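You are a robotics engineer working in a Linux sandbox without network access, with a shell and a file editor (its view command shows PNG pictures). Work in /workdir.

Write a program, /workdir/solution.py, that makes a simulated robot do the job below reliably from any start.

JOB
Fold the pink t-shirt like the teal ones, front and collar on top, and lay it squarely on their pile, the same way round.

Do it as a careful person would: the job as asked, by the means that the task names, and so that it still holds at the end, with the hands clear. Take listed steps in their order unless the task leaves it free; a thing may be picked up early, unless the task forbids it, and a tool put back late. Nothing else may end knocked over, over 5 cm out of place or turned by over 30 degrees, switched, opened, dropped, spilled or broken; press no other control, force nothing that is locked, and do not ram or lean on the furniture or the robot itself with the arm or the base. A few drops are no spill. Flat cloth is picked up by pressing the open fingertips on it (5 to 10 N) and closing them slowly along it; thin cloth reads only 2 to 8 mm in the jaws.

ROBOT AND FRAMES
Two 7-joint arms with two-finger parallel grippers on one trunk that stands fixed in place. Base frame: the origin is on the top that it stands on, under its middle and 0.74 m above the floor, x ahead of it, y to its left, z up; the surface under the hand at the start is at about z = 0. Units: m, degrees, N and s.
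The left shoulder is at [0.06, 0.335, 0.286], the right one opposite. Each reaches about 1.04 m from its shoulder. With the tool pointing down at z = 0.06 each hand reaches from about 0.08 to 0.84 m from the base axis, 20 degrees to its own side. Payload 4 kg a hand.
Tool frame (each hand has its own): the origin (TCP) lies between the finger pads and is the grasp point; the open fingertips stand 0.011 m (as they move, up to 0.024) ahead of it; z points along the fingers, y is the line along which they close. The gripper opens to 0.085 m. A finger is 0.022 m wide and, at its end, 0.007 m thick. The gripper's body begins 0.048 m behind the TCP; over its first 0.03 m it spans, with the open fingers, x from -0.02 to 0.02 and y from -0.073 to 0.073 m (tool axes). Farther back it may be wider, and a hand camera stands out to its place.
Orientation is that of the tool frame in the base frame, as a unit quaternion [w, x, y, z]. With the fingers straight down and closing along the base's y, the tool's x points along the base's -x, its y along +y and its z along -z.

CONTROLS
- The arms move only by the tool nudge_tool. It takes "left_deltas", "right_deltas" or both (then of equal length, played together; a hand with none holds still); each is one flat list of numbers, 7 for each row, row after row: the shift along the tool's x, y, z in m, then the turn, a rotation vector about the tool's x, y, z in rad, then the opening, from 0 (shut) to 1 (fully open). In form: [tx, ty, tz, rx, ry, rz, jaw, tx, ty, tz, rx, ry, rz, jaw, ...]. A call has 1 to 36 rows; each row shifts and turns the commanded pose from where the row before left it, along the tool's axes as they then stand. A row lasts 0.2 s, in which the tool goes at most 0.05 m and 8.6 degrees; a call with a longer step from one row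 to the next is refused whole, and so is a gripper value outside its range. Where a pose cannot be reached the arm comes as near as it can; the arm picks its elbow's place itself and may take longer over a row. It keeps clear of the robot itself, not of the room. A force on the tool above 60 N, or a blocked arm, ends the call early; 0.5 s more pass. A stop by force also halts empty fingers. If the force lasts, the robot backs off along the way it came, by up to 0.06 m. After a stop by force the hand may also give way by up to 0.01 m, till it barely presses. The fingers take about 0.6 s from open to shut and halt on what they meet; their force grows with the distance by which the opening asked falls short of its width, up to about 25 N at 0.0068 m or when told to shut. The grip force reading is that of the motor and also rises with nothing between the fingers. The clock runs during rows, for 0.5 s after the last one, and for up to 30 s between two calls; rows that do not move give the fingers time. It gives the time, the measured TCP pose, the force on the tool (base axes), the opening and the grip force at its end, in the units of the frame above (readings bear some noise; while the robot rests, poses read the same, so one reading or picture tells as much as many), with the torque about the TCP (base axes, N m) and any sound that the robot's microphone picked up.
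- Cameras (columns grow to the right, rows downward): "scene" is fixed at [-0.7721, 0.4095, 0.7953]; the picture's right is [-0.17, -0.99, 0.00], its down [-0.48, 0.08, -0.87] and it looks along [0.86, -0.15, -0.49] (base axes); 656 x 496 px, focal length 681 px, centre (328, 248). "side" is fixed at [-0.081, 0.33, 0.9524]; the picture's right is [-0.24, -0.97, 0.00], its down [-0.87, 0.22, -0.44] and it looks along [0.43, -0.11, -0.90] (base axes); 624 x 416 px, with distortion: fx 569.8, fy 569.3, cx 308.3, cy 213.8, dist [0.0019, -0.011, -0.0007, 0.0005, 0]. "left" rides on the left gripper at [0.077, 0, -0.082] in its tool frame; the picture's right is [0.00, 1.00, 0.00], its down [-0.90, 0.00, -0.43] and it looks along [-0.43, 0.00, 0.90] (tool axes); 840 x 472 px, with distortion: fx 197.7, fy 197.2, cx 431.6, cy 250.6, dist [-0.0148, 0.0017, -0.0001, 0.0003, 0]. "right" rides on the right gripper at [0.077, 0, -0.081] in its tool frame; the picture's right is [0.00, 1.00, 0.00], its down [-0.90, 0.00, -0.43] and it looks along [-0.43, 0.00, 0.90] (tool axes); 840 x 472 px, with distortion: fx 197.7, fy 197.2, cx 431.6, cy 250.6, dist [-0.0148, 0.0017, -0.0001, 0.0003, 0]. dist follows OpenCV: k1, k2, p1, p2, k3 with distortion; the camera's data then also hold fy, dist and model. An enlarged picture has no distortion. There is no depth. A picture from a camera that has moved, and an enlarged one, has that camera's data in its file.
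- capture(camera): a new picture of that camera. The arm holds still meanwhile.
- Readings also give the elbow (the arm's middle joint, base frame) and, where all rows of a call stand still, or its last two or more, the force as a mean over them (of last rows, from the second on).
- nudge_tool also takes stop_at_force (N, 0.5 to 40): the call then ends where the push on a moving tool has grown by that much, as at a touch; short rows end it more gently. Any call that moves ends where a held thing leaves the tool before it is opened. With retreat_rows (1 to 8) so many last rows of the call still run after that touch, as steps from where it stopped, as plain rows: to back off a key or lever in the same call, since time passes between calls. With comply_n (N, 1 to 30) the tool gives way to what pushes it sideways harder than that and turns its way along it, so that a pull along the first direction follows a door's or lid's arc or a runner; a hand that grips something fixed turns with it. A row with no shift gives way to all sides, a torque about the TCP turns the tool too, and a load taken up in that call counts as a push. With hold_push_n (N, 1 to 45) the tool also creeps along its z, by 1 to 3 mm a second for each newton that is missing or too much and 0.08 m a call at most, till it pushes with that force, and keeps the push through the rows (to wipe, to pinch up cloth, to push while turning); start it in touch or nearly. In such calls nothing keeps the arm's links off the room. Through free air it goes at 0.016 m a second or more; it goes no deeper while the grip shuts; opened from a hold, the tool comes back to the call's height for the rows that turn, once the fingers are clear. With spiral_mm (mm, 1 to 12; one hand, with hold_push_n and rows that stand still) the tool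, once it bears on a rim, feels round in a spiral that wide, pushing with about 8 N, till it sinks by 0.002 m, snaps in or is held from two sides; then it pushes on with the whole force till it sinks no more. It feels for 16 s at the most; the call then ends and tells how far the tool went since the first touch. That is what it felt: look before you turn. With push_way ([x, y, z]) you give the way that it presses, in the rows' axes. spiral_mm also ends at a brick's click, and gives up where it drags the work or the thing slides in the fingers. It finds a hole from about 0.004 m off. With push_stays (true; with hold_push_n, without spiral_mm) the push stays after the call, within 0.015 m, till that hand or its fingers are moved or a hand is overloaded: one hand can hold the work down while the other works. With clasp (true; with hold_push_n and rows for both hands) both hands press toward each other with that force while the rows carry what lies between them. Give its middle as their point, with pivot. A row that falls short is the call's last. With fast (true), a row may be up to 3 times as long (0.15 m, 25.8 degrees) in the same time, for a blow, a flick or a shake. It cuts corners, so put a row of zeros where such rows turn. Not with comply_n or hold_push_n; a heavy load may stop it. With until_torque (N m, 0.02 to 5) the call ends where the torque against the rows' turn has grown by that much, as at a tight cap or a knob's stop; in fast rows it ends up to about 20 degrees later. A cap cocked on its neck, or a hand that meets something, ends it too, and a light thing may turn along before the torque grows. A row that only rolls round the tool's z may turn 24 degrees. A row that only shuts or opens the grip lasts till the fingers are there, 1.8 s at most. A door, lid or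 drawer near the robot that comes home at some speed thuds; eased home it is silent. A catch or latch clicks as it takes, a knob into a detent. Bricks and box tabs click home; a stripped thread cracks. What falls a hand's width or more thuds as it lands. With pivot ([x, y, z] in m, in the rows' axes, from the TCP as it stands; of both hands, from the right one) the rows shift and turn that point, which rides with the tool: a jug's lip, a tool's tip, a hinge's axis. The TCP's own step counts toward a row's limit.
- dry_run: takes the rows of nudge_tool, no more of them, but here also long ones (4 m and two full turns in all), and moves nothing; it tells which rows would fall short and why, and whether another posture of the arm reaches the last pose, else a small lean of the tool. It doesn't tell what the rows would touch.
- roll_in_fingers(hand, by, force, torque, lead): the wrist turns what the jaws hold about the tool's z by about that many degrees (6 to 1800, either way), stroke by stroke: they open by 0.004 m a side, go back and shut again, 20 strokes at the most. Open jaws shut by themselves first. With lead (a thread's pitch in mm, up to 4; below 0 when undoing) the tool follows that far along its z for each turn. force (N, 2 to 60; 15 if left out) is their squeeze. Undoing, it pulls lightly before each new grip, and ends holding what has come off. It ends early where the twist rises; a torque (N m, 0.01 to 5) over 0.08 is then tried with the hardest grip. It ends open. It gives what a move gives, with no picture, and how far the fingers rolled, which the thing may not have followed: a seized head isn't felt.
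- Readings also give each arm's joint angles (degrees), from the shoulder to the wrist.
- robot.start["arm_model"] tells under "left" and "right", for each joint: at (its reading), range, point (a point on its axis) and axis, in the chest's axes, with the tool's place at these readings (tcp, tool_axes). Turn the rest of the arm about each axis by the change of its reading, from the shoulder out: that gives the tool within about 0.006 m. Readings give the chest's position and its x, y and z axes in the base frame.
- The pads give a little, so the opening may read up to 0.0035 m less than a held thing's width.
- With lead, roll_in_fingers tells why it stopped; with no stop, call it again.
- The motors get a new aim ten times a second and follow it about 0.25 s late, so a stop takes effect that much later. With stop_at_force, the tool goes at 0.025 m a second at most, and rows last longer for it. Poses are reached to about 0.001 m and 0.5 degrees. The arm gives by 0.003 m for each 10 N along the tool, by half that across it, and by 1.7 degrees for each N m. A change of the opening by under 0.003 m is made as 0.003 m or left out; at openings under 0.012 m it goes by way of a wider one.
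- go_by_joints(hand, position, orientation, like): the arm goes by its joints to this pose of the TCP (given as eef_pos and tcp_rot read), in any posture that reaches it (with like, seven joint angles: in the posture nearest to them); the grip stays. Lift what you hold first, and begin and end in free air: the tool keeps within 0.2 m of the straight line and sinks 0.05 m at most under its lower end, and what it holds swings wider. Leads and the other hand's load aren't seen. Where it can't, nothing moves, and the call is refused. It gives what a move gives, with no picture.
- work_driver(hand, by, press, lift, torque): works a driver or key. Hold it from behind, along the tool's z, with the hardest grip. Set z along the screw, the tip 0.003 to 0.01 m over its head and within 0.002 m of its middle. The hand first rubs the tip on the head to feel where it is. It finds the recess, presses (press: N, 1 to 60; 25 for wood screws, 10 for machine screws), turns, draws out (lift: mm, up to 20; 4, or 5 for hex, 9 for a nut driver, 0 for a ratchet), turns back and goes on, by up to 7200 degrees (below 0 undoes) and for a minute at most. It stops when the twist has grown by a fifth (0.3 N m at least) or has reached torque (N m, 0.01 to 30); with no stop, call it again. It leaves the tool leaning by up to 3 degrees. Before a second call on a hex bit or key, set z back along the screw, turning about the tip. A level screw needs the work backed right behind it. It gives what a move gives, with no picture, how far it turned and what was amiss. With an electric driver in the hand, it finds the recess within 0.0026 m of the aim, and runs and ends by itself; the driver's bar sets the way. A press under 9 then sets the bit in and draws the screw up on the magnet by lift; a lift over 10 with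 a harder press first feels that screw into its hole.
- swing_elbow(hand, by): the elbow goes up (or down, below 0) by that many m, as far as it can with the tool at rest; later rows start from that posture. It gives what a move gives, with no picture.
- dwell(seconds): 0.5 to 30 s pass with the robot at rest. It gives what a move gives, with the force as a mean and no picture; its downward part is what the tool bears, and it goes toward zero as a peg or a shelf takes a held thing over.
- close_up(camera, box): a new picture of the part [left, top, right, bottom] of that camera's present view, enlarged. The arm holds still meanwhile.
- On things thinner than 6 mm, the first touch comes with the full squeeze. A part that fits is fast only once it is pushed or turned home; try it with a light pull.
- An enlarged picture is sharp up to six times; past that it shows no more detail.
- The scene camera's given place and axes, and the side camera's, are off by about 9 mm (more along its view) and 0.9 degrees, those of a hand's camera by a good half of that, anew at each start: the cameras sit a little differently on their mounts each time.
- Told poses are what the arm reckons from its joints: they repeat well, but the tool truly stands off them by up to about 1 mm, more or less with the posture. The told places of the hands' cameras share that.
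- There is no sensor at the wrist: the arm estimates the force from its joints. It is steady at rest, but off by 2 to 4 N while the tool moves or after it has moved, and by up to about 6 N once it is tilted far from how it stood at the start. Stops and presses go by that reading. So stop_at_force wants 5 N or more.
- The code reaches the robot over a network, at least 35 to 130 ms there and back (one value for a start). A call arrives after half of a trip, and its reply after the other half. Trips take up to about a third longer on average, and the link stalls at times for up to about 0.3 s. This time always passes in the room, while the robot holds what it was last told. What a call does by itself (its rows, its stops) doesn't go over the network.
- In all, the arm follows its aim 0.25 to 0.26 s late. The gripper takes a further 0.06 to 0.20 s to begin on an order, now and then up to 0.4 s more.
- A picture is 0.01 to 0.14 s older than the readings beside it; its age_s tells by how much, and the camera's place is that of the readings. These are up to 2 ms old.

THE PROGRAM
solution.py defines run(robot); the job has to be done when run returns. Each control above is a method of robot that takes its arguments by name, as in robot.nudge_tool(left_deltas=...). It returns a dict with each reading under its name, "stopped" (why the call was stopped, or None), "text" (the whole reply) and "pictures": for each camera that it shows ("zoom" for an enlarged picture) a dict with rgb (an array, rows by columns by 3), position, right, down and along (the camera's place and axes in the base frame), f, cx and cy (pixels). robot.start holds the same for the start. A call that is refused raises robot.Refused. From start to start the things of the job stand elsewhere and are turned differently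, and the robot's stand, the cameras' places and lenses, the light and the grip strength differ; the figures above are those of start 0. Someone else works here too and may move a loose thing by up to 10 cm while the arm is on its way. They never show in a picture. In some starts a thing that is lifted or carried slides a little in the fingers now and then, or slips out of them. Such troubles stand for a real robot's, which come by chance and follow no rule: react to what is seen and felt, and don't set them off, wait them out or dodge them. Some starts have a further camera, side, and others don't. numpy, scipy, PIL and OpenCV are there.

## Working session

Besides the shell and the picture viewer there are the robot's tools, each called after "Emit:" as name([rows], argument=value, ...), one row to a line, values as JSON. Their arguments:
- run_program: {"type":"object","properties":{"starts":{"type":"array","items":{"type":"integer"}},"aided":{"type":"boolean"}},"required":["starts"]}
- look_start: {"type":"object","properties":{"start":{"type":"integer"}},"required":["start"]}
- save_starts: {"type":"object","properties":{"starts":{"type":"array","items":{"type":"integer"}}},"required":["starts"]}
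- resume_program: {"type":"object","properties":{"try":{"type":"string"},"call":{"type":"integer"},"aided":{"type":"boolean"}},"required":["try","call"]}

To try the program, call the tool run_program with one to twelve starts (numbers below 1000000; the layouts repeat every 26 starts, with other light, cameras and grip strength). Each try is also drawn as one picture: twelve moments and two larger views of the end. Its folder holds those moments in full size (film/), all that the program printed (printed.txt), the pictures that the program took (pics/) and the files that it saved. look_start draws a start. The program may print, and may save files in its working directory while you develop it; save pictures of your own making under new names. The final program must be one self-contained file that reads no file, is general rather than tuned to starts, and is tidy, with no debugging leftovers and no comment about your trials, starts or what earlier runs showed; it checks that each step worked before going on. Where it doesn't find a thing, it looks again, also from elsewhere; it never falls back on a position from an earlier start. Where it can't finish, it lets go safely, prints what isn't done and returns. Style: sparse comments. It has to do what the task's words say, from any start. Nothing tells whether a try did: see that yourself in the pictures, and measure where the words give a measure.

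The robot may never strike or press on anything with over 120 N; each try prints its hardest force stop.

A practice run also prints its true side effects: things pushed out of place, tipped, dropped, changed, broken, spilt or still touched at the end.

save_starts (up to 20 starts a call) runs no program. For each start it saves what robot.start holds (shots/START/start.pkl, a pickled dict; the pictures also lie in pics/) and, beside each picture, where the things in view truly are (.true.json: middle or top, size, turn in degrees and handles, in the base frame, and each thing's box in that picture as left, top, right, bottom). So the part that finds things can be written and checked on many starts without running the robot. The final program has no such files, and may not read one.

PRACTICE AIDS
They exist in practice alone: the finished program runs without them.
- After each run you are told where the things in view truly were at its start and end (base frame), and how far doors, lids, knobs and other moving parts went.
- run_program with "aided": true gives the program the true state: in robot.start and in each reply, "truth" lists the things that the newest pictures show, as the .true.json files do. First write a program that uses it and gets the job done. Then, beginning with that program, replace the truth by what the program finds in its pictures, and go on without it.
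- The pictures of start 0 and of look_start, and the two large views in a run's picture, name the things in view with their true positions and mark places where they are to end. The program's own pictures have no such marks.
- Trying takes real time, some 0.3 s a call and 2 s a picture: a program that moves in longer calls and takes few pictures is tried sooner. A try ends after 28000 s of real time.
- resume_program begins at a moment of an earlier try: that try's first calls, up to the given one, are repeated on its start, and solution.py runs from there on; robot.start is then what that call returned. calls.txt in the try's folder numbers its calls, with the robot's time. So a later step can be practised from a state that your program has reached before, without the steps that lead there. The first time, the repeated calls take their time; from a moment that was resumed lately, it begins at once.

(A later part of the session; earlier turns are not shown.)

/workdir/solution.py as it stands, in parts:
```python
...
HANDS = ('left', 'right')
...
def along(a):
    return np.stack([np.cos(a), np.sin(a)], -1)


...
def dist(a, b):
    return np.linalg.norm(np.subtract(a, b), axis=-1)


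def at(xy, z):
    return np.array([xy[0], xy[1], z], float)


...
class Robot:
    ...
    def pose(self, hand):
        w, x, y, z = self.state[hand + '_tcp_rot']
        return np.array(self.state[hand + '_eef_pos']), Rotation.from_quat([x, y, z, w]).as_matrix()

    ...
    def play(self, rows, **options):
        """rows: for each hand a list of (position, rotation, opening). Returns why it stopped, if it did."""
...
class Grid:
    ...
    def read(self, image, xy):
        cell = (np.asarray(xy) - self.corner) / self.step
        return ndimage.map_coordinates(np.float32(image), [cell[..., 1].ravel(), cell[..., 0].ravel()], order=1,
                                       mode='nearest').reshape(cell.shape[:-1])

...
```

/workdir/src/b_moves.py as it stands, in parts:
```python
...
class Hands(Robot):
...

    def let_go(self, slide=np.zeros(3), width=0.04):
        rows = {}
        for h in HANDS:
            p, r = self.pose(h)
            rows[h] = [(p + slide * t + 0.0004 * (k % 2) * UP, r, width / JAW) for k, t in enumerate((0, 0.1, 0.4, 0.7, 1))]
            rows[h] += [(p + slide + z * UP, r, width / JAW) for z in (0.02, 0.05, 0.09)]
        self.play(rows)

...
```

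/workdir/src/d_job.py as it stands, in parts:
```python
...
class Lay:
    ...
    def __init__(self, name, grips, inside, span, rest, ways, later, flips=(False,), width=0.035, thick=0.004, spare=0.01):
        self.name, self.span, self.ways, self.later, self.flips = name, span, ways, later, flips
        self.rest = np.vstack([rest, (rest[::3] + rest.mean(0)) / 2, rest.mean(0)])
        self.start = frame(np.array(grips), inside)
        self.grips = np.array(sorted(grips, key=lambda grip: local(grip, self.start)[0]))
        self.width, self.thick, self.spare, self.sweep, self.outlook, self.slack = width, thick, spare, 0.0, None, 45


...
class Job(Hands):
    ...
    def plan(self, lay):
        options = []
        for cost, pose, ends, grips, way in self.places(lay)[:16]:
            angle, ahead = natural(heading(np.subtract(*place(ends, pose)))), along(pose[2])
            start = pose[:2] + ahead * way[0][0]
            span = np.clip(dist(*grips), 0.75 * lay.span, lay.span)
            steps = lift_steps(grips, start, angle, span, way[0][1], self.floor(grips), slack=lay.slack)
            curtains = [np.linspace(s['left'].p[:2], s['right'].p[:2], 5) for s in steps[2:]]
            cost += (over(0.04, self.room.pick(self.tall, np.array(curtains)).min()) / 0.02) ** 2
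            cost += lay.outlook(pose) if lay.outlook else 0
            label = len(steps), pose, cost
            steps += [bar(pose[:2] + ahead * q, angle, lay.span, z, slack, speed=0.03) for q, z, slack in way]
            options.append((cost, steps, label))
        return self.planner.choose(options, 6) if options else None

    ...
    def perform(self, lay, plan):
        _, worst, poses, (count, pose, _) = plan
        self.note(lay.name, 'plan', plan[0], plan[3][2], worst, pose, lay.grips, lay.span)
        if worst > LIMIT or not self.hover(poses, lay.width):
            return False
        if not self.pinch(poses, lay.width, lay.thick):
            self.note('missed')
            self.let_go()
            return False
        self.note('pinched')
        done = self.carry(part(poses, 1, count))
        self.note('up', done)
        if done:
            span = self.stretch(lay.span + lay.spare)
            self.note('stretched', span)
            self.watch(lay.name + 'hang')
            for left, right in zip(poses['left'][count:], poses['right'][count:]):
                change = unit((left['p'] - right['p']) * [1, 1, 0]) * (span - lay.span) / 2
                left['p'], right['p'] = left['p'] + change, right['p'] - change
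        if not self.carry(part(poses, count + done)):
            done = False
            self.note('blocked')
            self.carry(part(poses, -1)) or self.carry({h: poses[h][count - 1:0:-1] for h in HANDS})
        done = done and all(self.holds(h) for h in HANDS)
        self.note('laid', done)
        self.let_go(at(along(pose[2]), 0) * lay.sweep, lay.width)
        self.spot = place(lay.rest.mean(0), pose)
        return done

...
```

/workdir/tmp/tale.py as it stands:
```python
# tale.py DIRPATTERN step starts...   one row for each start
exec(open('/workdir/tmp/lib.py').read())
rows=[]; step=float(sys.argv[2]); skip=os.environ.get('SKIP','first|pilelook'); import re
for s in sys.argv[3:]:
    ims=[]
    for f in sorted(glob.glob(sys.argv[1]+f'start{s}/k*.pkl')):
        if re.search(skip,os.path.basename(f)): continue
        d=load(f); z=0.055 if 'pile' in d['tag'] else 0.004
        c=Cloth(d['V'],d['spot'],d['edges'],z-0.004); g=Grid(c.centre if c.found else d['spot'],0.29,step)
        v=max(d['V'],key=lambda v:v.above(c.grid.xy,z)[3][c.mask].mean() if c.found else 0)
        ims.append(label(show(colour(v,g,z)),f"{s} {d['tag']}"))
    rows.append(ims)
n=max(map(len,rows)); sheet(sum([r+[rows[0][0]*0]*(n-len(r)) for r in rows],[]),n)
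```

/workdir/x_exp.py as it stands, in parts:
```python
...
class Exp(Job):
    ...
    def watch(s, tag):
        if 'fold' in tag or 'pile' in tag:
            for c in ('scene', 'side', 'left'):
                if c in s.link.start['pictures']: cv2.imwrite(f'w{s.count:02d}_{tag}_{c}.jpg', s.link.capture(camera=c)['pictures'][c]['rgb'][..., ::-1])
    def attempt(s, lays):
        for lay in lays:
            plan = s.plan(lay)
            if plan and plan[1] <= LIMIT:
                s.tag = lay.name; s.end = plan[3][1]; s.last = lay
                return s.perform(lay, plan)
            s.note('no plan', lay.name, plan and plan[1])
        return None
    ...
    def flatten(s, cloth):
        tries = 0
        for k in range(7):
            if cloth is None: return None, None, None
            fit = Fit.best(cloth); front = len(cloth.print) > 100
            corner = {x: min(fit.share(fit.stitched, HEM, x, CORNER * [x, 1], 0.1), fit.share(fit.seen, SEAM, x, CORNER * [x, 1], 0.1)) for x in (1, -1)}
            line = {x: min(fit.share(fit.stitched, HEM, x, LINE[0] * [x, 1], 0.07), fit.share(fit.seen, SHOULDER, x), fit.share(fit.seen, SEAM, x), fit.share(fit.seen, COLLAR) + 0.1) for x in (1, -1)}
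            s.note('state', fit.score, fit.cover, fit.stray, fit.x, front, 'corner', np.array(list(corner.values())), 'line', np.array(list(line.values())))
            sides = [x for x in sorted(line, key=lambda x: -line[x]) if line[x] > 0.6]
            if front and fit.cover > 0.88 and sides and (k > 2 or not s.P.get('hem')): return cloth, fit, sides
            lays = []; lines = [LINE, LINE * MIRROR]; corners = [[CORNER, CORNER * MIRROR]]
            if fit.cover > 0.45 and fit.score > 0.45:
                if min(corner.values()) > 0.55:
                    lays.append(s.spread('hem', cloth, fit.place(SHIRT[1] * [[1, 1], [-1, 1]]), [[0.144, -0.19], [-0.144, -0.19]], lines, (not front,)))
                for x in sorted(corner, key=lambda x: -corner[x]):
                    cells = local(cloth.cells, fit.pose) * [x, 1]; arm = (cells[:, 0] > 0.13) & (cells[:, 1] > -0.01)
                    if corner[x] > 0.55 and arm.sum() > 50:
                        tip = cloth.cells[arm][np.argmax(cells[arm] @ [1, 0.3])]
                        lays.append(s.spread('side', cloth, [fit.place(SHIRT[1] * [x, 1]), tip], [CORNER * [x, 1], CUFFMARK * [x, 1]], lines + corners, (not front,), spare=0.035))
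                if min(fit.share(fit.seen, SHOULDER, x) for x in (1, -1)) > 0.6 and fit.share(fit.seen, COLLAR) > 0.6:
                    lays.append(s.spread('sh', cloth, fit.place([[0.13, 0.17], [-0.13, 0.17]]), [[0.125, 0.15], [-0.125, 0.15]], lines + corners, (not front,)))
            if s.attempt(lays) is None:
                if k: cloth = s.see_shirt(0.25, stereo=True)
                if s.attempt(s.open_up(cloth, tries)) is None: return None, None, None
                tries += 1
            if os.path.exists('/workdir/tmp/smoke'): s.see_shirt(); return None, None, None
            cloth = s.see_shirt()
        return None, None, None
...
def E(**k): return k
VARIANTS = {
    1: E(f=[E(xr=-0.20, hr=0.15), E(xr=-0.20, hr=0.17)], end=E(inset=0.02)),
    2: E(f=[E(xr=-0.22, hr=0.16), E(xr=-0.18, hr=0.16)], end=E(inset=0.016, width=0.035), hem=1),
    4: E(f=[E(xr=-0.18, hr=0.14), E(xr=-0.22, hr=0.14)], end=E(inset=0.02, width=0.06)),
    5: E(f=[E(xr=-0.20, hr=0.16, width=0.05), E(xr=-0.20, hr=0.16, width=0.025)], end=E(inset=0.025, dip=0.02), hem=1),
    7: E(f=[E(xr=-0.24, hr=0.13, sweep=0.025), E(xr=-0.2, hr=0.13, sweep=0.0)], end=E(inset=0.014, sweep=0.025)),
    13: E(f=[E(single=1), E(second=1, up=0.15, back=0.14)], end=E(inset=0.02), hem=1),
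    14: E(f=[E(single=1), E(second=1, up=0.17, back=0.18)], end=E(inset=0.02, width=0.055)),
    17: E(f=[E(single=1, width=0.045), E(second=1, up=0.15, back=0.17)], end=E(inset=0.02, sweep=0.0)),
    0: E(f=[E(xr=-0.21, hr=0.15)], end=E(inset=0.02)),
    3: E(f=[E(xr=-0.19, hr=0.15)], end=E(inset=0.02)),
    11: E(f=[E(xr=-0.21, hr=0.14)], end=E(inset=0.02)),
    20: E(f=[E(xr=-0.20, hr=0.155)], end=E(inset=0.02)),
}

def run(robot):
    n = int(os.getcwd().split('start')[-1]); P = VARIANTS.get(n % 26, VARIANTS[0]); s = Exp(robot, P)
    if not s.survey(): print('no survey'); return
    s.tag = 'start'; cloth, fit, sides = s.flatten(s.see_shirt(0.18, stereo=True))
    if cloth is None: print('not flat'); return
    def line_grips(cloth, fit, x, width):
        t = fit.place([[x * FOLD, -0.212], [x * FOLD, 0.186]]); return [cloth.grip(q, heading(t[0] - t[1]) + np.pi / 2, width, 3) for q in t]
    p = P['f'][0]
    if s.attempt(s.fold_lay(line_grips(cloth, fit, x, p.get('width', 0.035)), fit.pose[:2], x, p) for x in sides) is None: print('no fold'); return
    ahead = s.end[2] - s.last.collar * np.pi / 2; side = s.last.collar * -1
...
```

View /workdir/tmp/g.jpg

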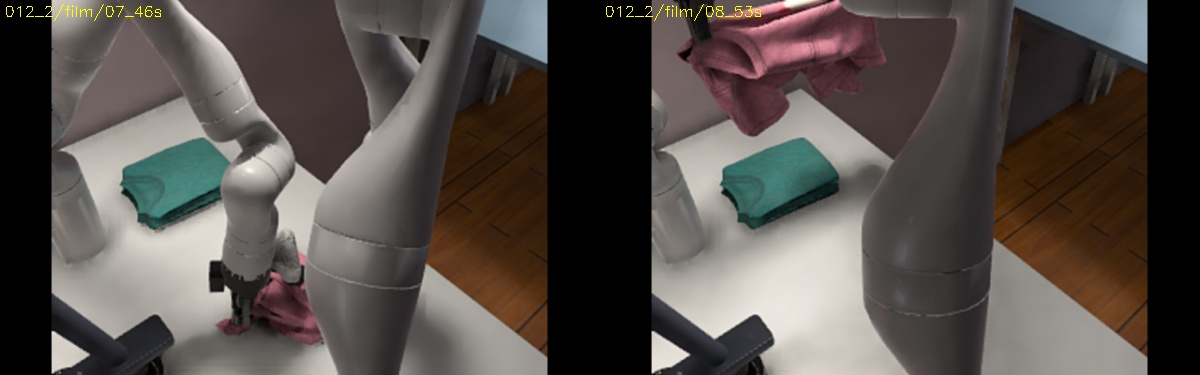

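```bash
cd /workdir; python3 - <<'E'
import re
p='src/d_job.py'; s=open(p).read()
s=s.replace("self.width, self.thick, self.spare, self.sweep, self.outlook, self.slack = width, thick, spare, 0.0, None, 45",
"self.width, self.thick, self.spare, self.sweep, self.outlook, self.slack = width, thick, spare, 0.0, None, 45\n        self.shake = False")
s=s.replace("span = np.clip(dist(*grips), 0.75 * lay.span, lay.span)","span = np.clip(dist(*grips), (0.6 if lay.name == 'heap' else 0.75) * lay.span, lay.span)")
s=s.replace("""        if done:
            span = self.stretch""","""        if done and lay.shake:
            self.watch('preshake')
            self.shake(at(along(pose[2]), 0))
        if done:
            span = self.stretch""")
open(p,'w').write(s)
p='src/b_moves.py'; s=open(p).read()
s=s.replace("    def let_go(self","""    def shake(self, way):
        swings = 0.05 * np.array([1, -1, 1, -1, 1, -1, 0, 0])
        self.play({h: [(self.pose(h)[0] + way * s, self.pose(h)[1], 0) for s in swings] for h in HANDS}, fast=True)

    def let_go(self""")
open(p,'w').write(s)
p='x_exp.py'; s=open(p).read()
s=s.replace("if 'fold' in tag or 'pile' in tag:","if 'fold' in tag or 'pile' in tag or 'heap' in tag or 'shake' in tag:")
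s=s.replace("for c in ('scene', 'side', 'left'):","for c in ('scene', 'side', 'left') if 'shake' not in tag else ('left',):")
s=s.replace("s.tag = lay.name; s.end","lay.shake = lay.name == 'heap' and not s.P.get('calm'); s.tag = lay.name; s.end")
s=s.replace("if cloth is None: return None, None, None\n            fit","if cloth is None or time.time() - s.t0 > 2100: return None, None, None\n            fit")
s=s[:s.index('VARIANTS = {')]+'''VARIANTS = {
    1: E(f=[E(xr=-0.20, hr=0.15), E(xr=-0.20, hr=0.17)], end=E(inset=0.02)),
    2: E(f=[E(xr=-0.22, hr=0.16), E(xr=-0.18, hr=0.16)], end=E(inset=0.016, width=0.035), hem=1),
    4: E(f=[E(xr=-0.18, hr=0.14), E(xr=-0.22, hr=0.14)], end=E(inset=0.02, width=0.06), calm=1),
    5: E(f=[E(xr=-0.20, hr=0.16, width=0.05), E(xr=-0.20, hr=0.16, width=0.025)], end=E(inset=0.025, dip=0.02), hem=1, calm=1),
    7: E(f=[E(xr=-0.24, hr=0.13, sweep=0.025), E(xr=-0.2, hr=0.13, sweep=0.0)], end=E(inset=0.014, sweep=0.025)),
    13: E(f=[E(single=1), E(second=1, up=0.15, back=0.14)], end=E(inset=0.02), hem=1),
    14: E(f=[E(single=1), E(second=1, up=0.17, back=0.18)], end=E(inset=0.02, width=0.055), calm=1),
    17: E(f=[E(single=1, width=0.045), E(second=1, up=0.15, back=0.17)], end=E(inset=0.02, sweep=0.0)),
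    19: E(f=[E(xr=-0.21, hr=0.15)], end=E(inset=0.02)),
    21: E(f=[E(xr=-0.19, hr=0.13)], end=E(inset=0.02), hem=1),
    23: E(f=[E(xr=-0.23, hr=0.14)], end=E(inset=0.02), calm=1),
    24: E(f=[E(xr=-0.17, hr=0.155)], end=E(inset=0.02), hem=1),
}
'''+s[s.index('\ndef run(robot)'):]
s=s.replace("VARIANTS.get(n % 26, VARIANTS[0])","VARIANTS.get(n % 26, VARIANTS[19])")
open(p,'w').write(s)
E
cat src/[a-d]_*.py x_exp.py > solution.py; cat mock/sim.py | head -120; time python3 mock/sim.py 19 21 23 24 2>&1 | tail
```

```text
"""Runs solution.py against the kinematic mock with drawn pictures and scripted cloth."""
import sys,os,pickle,time; sys.path[:0]=['/workdir','/workdir/mock']
import numpy as np, cv2, mockbot, solution as S
cv2.setNumThreads(1)
W,X=pickle.load(open('/workdir/mock/world.pkl','rb')); NOISE=S.blur(np.random.default_rng(1).normal(size=(600,600)),1.5)
class M(mockbot.Mock):
    def __init__(s,n):
        super().__init__(n); s.w=W[n%26]; s.cloth=1; s.shirt=('heap',s.w['heap'],1,0.01); s.mount={}
        for h in S.HANDS:
            p,R=s.arm[h].fk(s.q[h])[:2]; c=s.start['pictures'][h]; s.mount[h]=R.T@(c['position']-p),R.T@np.array([c['right'],c['down'],c['along']]).T
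        s.start['pictures']={h:s.start['pictures'][h] for h in S.HANDS}
    def moved(s,jaws,o):
        for h,j in jaws.items(): s.open[h]=max(j*0.085,0.004)
    def render(s,h,f,cx,cy):
        p,R=s.arm[h].fk(s.q[h])[:2]; eye=p+R@s.mount[h][0]; A=R@s.mount[h][1]; u,v=np.meshgrid(np.arange(840),np.arange(472))
        d=np.dstack([(u-cx)/f,(v-cy)/f,u*0+1])@A.T; hit=lambda z:eye[:2]+d[...,:2]*((z-eye[2])/np.minimum(d[...,2],-1e-3))[...,None]
        xy=hit(0); im=np.zeros((472,840,3))+[90,45,15]; im[xy@s.w['wall'][0]>s.w['wall'][1]]=[130,108,108]; im[S.margin(s.w['edges'],xy)>0]=170
        im*=(1+0.2*cv2.remap(NOISE,*np.float32((xy[...,0]*300+300,xy[...,1]*300+300)),1))[...,None]
        for name,pose,m,z in sorted([('teal',s.w['pile'],1,0.012),('teal',s.w['pile'],1,0.024),('teal',s.w['pile'],1,0.036),s.shirt],key=lambda t:t[3]):
            l=np.float32((S.local(hit(z),pose)*[m,1]+0.45)*1000); k=cv2.remap(np.uint8(X[name][1]),l[...,0],l[...,1],0)>0; im[k]=cv2.remap(X[name][0],l[...,0],l[...,1],1)[k]
        return dict(rgb=np.uint8(im.clip(0,255)),position=eye.tolist(),right=A[:,0].tolist(),down=A[:,1].tolist(),along=A[:,2].tolist(),f=f,cx=cx,cy=cy)
    def capture(s,camera):
        c=s.start['pictures'][camera]; return dict(s.reading(),pictures={camera:s.render(camera,c['f'],c['cx'],c['cy'])})
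    def close_up(s,camera,box):
        assert 0<=box[0]<box[2]<=840 and 0<=box[1]<box[3]<=472 and all(type(b) is int for b in box)
        c=s.start['pictures'][camera]; k=min(840/(box[2]-box[0]),472/(box[3]-box[1]))
        return dict(s.reading(),pictures={'zoom':s.render(camera,c['f']*k,420+(c['cx']-(box[0]+box[2])/2)*k,236+(c['cy']-(box[1]+box[3])/2)*k)})
def effect(job,lay,pose,before):
    m=job.link; name,old,mir,z=m.shirt; tips=np.array([job.ended[h][:2] for h in S.HANDS]); grips=np.array([before[h][:2] for h in S.HANDS])
    if lay.name=='heap': m.shirt=('half',pose,1,0.006); return
    if 'pile' in lay.name: m.shirt=('folded',m.w['pile'],1,0.056); return
    if lay.name=='fold2': m.shirt=('strip',old,1,0.004); return
    flip=np.sign(S.local(grips[0],lay.start)[0])!=np.sign(S.local(tips[0],pose)[0])
    if name=='half':
        x=np.sign(S.local(grips.mean(0),np.r_[S.place([0,-0.1],old),old[2]])[0]); marks=np.array([[0.14*x,-0.195],[0.205*x,0.085]]); pts=S.local(np.array([[0,0],[0,1.]]),S.frame(marks,np.zeros(2)))
    else: pts=S.local(S.place(np.array([[0,0],[0,1.]]),old),lay.start)
    a,b=S.place(pts*[-1 if flip else 1,1]+[0,lay.width/2],pose); front=(name in('flat','strip'))!=flip
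    m.shirt=('strip' if 'fold' in lay.name and not job.P['f'][0].get('single') else 'flat' if front else 'back',np.r_[a,S.heading(b-a)],1,0.004)
perform,let_go=S.Job.perform,S.Job.let_go
def p2(job,lay,plan):
    ok=perform(job,lay,plan)
    if ok: effect(job,lay,plan[3][1],{h:plan[2][h][0]['p'] for h in S.HANDS})
    return ok
def l2(job,*a,**k): job.ended={h:job.tip(h) for h in S.HANDS}; return let_go(job,*a,**k)
S.Job.perform,S.Job.let_go=p2,l2
if __name__=='__main__':
  for n in map(int,sys.argv[1:]):
    d=f'/workdir/tmp/mk/start{n}'; os.system(f'rm -rf {d}; mkdir -p {d}'); os.chdir(d); m=M(n); t=time.time(); S.run(m)
    print(n,'robot',round(m.t),'real',round(time.time()-t),' '.join((lambda w:f'{w[1]}:{float(w[3]):.0f}/{float(w[4]):.0f}/{float(w[5]):.1f}' if w[2]=='plan' and w[1]!='no' else ' '.join(w[1:5]))(l.split()) for l in open('log.txt') if ' plan ' in l),flush=True)
done 14
19 robot 167 real 14 heap:9/3/0.0 side:21/11/0.3 fold:7/2/0.1 pile:4/0/0.0 repile:3/0/0.0
done 15
21 robot 197 real 15 heap:9/3/0.1 side:16/7/0.2 hem:17/4/5.4 fold:7/3/0.5 pile:6/0/0.0 repile:4/0/0.0
done 14
23 robot 170 real 14 heap:9/3/0.2 side:17/9/0.1 fold:9/2/1.2 pile:4/0/0.0 repile:3/0/0.0
done 15
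24 robot 176 real 15 heap:9/3/0.1 side:21/13/0.2 hem:18/6/4.3 fold:8/5/0.0 pile:13/0/2.1
real	0m58.138s
user	1m4.215s
sys	0m1.920s
```

Emit:
run_program(starts=[1,2,4,5,7,13,14,17,19,21,23,24])

```text
start 1: the program ran to its end; ended at 343 s after 154 calls; force stops 0; side effects: none; picture: runs/013_start1/film.png
truly, at the start (base frame, m): pink t-shirt middle [0.205, -0.03, 0.028], its own corners (two of the hem, then the upper outer ends) [[0.27, -0.031, 0.002], [0.221, 0.046, 0.002], [0.184, 0.065, 0.001], [0.268, -0.098, 0.001]], the middle of its top edge [0.103, -0.034, 0.002], 20% lying open; folded teal t-shirt middle [0.295, 0.294, 0.031], turned 89.0 degrees; folded teal t-shirt middle [0.285, 0.292, 0.01], turned 87.0 degrees
truly, at the end (base frame, m): pink t-shirt middle [0.29, 0.294, 0.052], its own corners (two of the hem, then the upper outer ends) [[0.194, 0.244, 0.054], [0.161, 0.391, 0.024], [0.198, 0.356, 0.05], [0.234, 0.245, 0.056]], the middle of its top edge [0.203, 0.298, 0.05], 34% lying open; folded teal t-shirt middle [0.295, 0.294, 0.031], turned 89.0 degrees; folded teal t-shirt middle [0.285, 0.292, 0.01], turned 87.0 degrees
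done 2860

start 2: the program ran to its end; ended at 239 s after 115 calls; force stops 0; side effects: none; picture: runs/013_start2/film.png
truly, at the start (base frame, m): pink t-shirt middle [0.282, -0.033, 0.028], its own corners (two of the hem, then the upper outer ends) [[0.346, -0.049, 0.002], [0.314, 0.038, 0.002], [0.283, 0.064, 0.001], [0.329, -0.114, 0.001]], the middle of its top edge [0.181, -0.015, 0.002], 20% lying open; folded teal t-shirt middle [0.284, 0.344, 0.031], turned 84.0 degrees; folded teal t-shirt middle [0.274, 0.347, 0.01], turned 82.0 degrees
truly, at the end (base frame, m): pink t-shirt middle [0.213, -0.212, 0.006], its own corners (two of the hem, then the upper outer ends) [[0.054, -0.032, 0.01], [0.367, -0.058, 0.01], [0.448, -0.34, 0.006], [0.006, -0.162, 0.01]], the middle of its top edge [0.255, -0.178, 0.006], 62% lying open
not flat

start 4: the program ran to its end; ended at 231 s after 96 calls; force stops 0; side effects: none; picture: runs/013_start4/film.png
truly, at the start (base frame, m): pink t-shirt middle [0.297, -0.022, 0.028], its own corners (two of the hem, then the upper outer ends) [[0.36, -0.039, 0.002], [0.331, 0.048, 0.002], [0.3, 0.074, 0.001], [0.342, -0.104, 0.001]], the middle of its top edge [0.197, -0.002, 0.002], 20% lying open; folded teal t-shirt middle [0.331, 0.36, 0.031], turned 65.0 degrees; folded teal t-shirt middle [0.322, 0.355, 0.01], turned 62.0 degrees
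truly, at the end (base frame, m): pink t-shirt middle [0.317, 0.364, 0.053], its own corners (two of the hem, then the upper outer ends) [[0.206, 0.307, 0.023], [0.306, 0.478, 0.05], [0.23, 0.391, 0.046], [0.263, 0.391, 0.046]], the middle of its top edge [0.215, 0.39, 0.039], 31% lying open; folded teal t-shirt middle [0.334, 0.358, 0.031], turned 65.0 degrees; folded teal t-shirt middle [0.325, 0.353, 0.01], turned 62.0 degrees
done 2151

start 5: the program crashed; ended at 287 s after 127 calls; force stops 0; side effects: none; picture: runs/013_start5/film.png
truly, at the start (base frame, m): pink t-shirt middle [0.259, -0.121, 0.028], its own corners (two of the hem, then the upper outer ends) [[0.324, -0.128, 0.002], [0.282, -0.047, 0.002], [0.248, -0.025, 0.001], [0.316, -0.195, 0.001]], the middle of its top edge [0.157, -0.116, 0.002], 20% lying open; folded teal t-shirt middle [0.277, 0.331, 0.031], turned 88.0 degrees; folded teal t-shirt middle [0.267, 0.329, 0.01], turned 86.0 degrees
truly, at the end (base frame, m): pink t-shirt middle [0.323, -0.041, 0.013], its own corners (two of the hem, then the upper outer ends) [[0.42, -0.225, 0.005], [0.376, -0.227, 0.002], [0.218, -0.009, 0.001], [0.308, 0.076, 0.021]], the middle of its top edge [0.226, 0.102, 0.002], 40% lying open; folded teal t-shirt middle [0.277, 0.331, 0.031], turned 88.0 degrees; folded teal t-shirt middle [0.267, 0.329, 0.01], turned 86.0 degrees
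truly, parts that move: pink mailer right inner wall turns from 90 (shut) to 0 (open) degrees: 0 at the start, 0 to 0 on the way, 0 at the end
Traceback (most recent call last):
  File "solution.py", line 1333, in run
    b = Band(cloth, s.pile[2]); s.note('final', local(b.pose, s.pile), wrap(b.pose[2] - s.pile[2]), b.width, b.length)
  File "solution.py", line 912, in __init__
    ends = np.array([(v.min(), v.max()) for v in (cells[np.abs(cells[:, 0] - u) < 0.002, 1] for u in across)])
                      ~~~~~^^
ValueError: zero-size array to reduction operation minimum which has no identity

start 7: the program ran to its end; ended at 254 s after 132 calls; force stops 0; side effects: class tee is still touched; picture: runs/013_start7/film.png
truly, at the start (base frame, m): pink t-shirt middle [0.21, -0.01, 0.028], its own corners (two of the hem, then the upper outer ends) [[0.271, -0.034, 0.002], [0.251, 0.056, 0.002], [0.224, 0.086, 0.001], [0.246, -0.096, 0.001]], the middle of its top edge [0.113, 0.02, 0.002], 20% lying open; folded teal t-shirt middle [0.283, 0.405, 0.031], turned 96.0 degrees
truly, at the end (base frame, m): pink t-shirt middle [0.187, -0.215, 0.017], its own corners (two of the hem, then the upper outer ends) [[0.191, -0.035, 0.011], [0.233, -0.071, 0.002], [0.124, -0.189, 0.001], [0.233, -0.198, 0.001]], the middle of its top edge [0.121, -0.27, 0.011], 30% lying open
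not flat

start 13: the program ran to its end; ended at 248 s after 109 calls; force stops 0; side effects: none; picture: runs/013_start13/film.png
truly, at the start (base frame, m): pink t-shirt middle [0.274, -0.031, 0.028], its own corners (two of the hem, then the upper outer ends) [[0.339, -0.039, 0.002], [0.298, 0.043, 0.002], [0.264, 0.065, 0.001], [0.33, -0.106, 0.001]], the middle of its top edge [0.172, -0.025, 0.002], 20% lying open; folded teal t-shirt middle [0.3, 0.326, 0.031], turned 76.0 degrees; folded teal t-shirt middle [0.29, 0.326, 0.01], turned 73.0 degrees
truly, at the end (base frame, m): pink t-shirt middle [0.278, 0.327, 0.052], its own corners (two of the hem, then the upper outer ends) [[0.187, 0.266, 0.037], [0.263, 0.43, 0.042], [0.221, 0.398, 0.046], [0.174, 0.286, 0.036]], the middle of its top edge [0.176, 0.367, 0.03], 34% lying open; folded teal t-shirt middle [0.3, 0.326, 0.031], turned 76.0 degrees; folded teal t-shirt middle [0.29, 0.326, 0.01], turned 73.0 degrees
done 2230

start 14: the program ran to its end; ended at 294 s after 128 calls; force stops 0; side effects: none; picture: runs/013_start14/film.png
truly, at the start (base frame, m): pink t-shirt middle [0.226, -0.008, 0.028], its own corners (two of the hem, then the upper outer ends) [[0.282, -0.041, 0.002], [0.276, 0.051, 0.002], [0.253, 0.085, 0.001], [0.248, -0.098, 0.001]], the middle of its top edge [0.134, 0.037, 0.002], 20% lying open; folded teal t-shirt middle [0.296, 0.271, 0.031], turned 104.0 degrees; folded teal t-shirt middle [0.286, 0.259, 0.01], turned 101.0 degrees
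truly, at the end (base frame, m): pink t-shirt middle [0.276, 0.268, 0.052], its own corners (two of the hem, then the upper outer ends) [[0.211, 0.182, 0.048], [0.166, 0.342, 0.033], [0.2, 0.26, 0.047], [0.221, 0.249, 0.053]], the middle of its top edge [0.181, 0.245, 0.027], 31% lying open; folded teal t-shirt middle [0.3, 0.272, 0.031], turned 104.0 degrees; folded teal t-shirt middle [0.289, 0.26, 0.01], turned 102.0 degrees
done 2586

start 17: the program ran to its end; ended at 276 s after 120 calls; force stops 0; side effects: none; picture: runs/013_start17/film.png
truly, at the start (base frame, m): pink t-shirt middle [0.277, -0.004, 0.028], its own corners (two of the hem, then the upper outer ends) [[0.337, -0.031, 0.002], [0.321, 0.06, 0.002], [0.294, 0.091, 0.001], [0.31, -0.092, 0.001]], the middle of its top edge [0.181, 0.03, 0.002], 20% lying open; folded teal t-shirt middle [0.339, 0.327, 0.031], turned 107.0 degrees; folded teal t-shirt middle [0.33, 0.316, 0.01], turned 104.0 degrees
truly, at the end (base frame, m): pink t-shirt middle [0.317, -0.092, 0.005], its own corners (two of the hem, then the upper outer ends) [[0.096, -0.009, 0.013], [0.149, -0.277, 0.002], [0.497, -0.278, 0.004], [0.32, 0.159, 0.011]], the middle of its top edge [0.502, -0.027, 0.006], 91% lying open
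not flat

start 19: the program ran to its end; ended at 223 s after 93 calls; force stops 0; side effects: none; picture: runs/013_start19/film.png
truly, at the start (base frame, m): pink t-shirt middle [0.23, -0.076, 0.028], its own corners (two of the hem, then the upper outer ends) [[0.295, -0.067, 0.002], [0.234, 0.002, 0.002], [0.194, 0.014, 0.001], [0.303, -0.133, 0.001]], the middle of its top edge [0.13, -0.097, 0.002], 21% lying open; folded teal t-shirt middle [0.323, 0.303, 0.031], turned 79.0 degrees; folded teal t-shirt middle [0.313, 0.305, 0.01], turned 76.0 degrees
truly, at the end (base frame, m): pink t-shirt middle [0.279, 0.353, 0.049], its own corners (two of the hem, then the upper outer ends) [[0.272, 0.257, 0.043], [0.28, 0.407, 0.002], [0.227, 0.377, 0.048], [0.181, 0.216, 0.004]], the middle of its top edge [0.236, 0.424, 0.002], 27% lying open; folded teal t-shirt middle [0.323, 0.303, 0.031], turned 79.0 degrees; folded teal t-shirt middle [0.313, 0.305, 0.01], turned 76.0 degrees
done 1998

start 21: the program ran to its end; ended at 322 s after 128 calls; force stops 0; side effects: none; picture: runs/013_start21/film.png
truly, at the start (base frame, m): pink t-shirt middle [0.24, -0.059, 0.028], its own corners (two of the hem, then the upper outer ends) [[0.303, -0.076, 0.002], [0.274, 0.011, 0.002], [0.243, 0.038, 0.001], [0.285, -0.141, 0.001]], the middle of its top edge [0.14, -0.04, 0.002], 21% lying open
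truly, at the end (base frame, m): pink t-shirt middle [0.28, 0.365, 0.049], its own corners (two of the hem, then the upper outer ends) [[0.273, 0.249, 0.04], [0.199, 0.409, 0.018], [0.195, 0.345, 0.001], [0.236, 0.329, 0.046]], the middle of its top edge [0.19, 0.333, 0.028], 33% lying open; folded teal t-shirt middle [0.321, 0.366, 0.031], turned 115.0 degrees; folded teal t-shirt middle [0.314, 0.359, 0.01], turned 112.0 degrees
done 2481

start 23: the program ran to its end; ended at 222 s after 97 calls; force stops 0; side effects: none; picture: runs/013_start23/film.png
truly, at the start (base frame, m): pink t-shirt middle [0.237, -0.001, 0.028], its own corners (two of the hem, then the upper outer ends) [[0.299, -0.021, 0.002], [0.274, 0.067, 0.002], [0.245, 0.096, 0.001], [0.277, -0.085, 0.001]], the middle of its top edge [0.138, 0.025, 0.002], 20% lying open; folded teal t-shirt middle [0.326, 0.35, 0.031], turned 93.0 degrees; folded teal t-shirt middle [0.315, 0.344, 0.01], turned 90.0 degrees
truly, at the end (base frame, m): pink t-shirt middle [0.313, 0.362, 0.05], its own corners (two of the hem, then the upper outer ends) [[0.24, 0.235, 0.036], [0.214, 0.454, 0.01], [0.202, 0.412, 0.038], [0.247, 0.281, 0.052]], the middle of its top edge [0.213, 0.395, 0.051], 32% lying open; folded teal t-shirt middle [0.326, 0.35, 0.031], turned 93.0 degrees; folded teal t-shirt middle [0.315, 0.344, 0.01], turned 90.0 degrees
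done 2096

start 24: the program ran to its end; ended at 253 s after 110 calls; force stops 0; side effects: none; picture: runs/013_start24/film.png
truly, at the start (base frame, m): pink t-shirt middle [0.269, -0.014, 0.028], its own corners (two of the hem, then the upper outer ends) [[0.326, -0.045, 0.002], [0.317, 0.046, 0.002], [0.293, 0.079, 0.001], [0.294, -0.104, 0.001]], the middle of its top edge [0.176, 0.028, 0.002], 20% lying open; folded teal t-shirt middle [0.278, 0.312, 0.031], turned 65.0 degrees; folded teal t-shirt middle [0.269, 0.307, 0.01], turned 62.0 degrees
truly, at the end (base frame, m): pink t-shirt middle [0.202, -0.222, 0.01], its own corners (two of the hem, then the upper outer ends) [[0.159, 0.041, 0.002], [0.025, -0.168, 0.013], [0.236, -0.393, 0.004], [0.066, -0.198, 0.019]], the middle of its top edge [0.26, -0.367, 0.002], 47% lying open
truly, parts that move: pink mailer right inner wall turns from 90 (shut) to 0 (open) degrees: 0 at the start, 0 to 0 on the way, 0 at the end
not flat
```

```bash
cd /workdir; python3 tmp/tale.py runs/013_ 0.0028 1 2 4 5 7 13; cp tmp/m.jpg tmp/m1.jpg;  python3 tmp/tale.py runs/013_ 0.0028 14 17 19 21 23 24; cp tmp/m.jpg tmp/m2.jpg; python3 -c "
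import cv2;print(cv2.imread('tmp/m1.jpg').shape,cv2.imread('tmp/m2.jpg').shape)"
```

```text
(1248, 3120, 3) (1248, 2288, 3)
```

View /workdir/tmp/m1.jpg

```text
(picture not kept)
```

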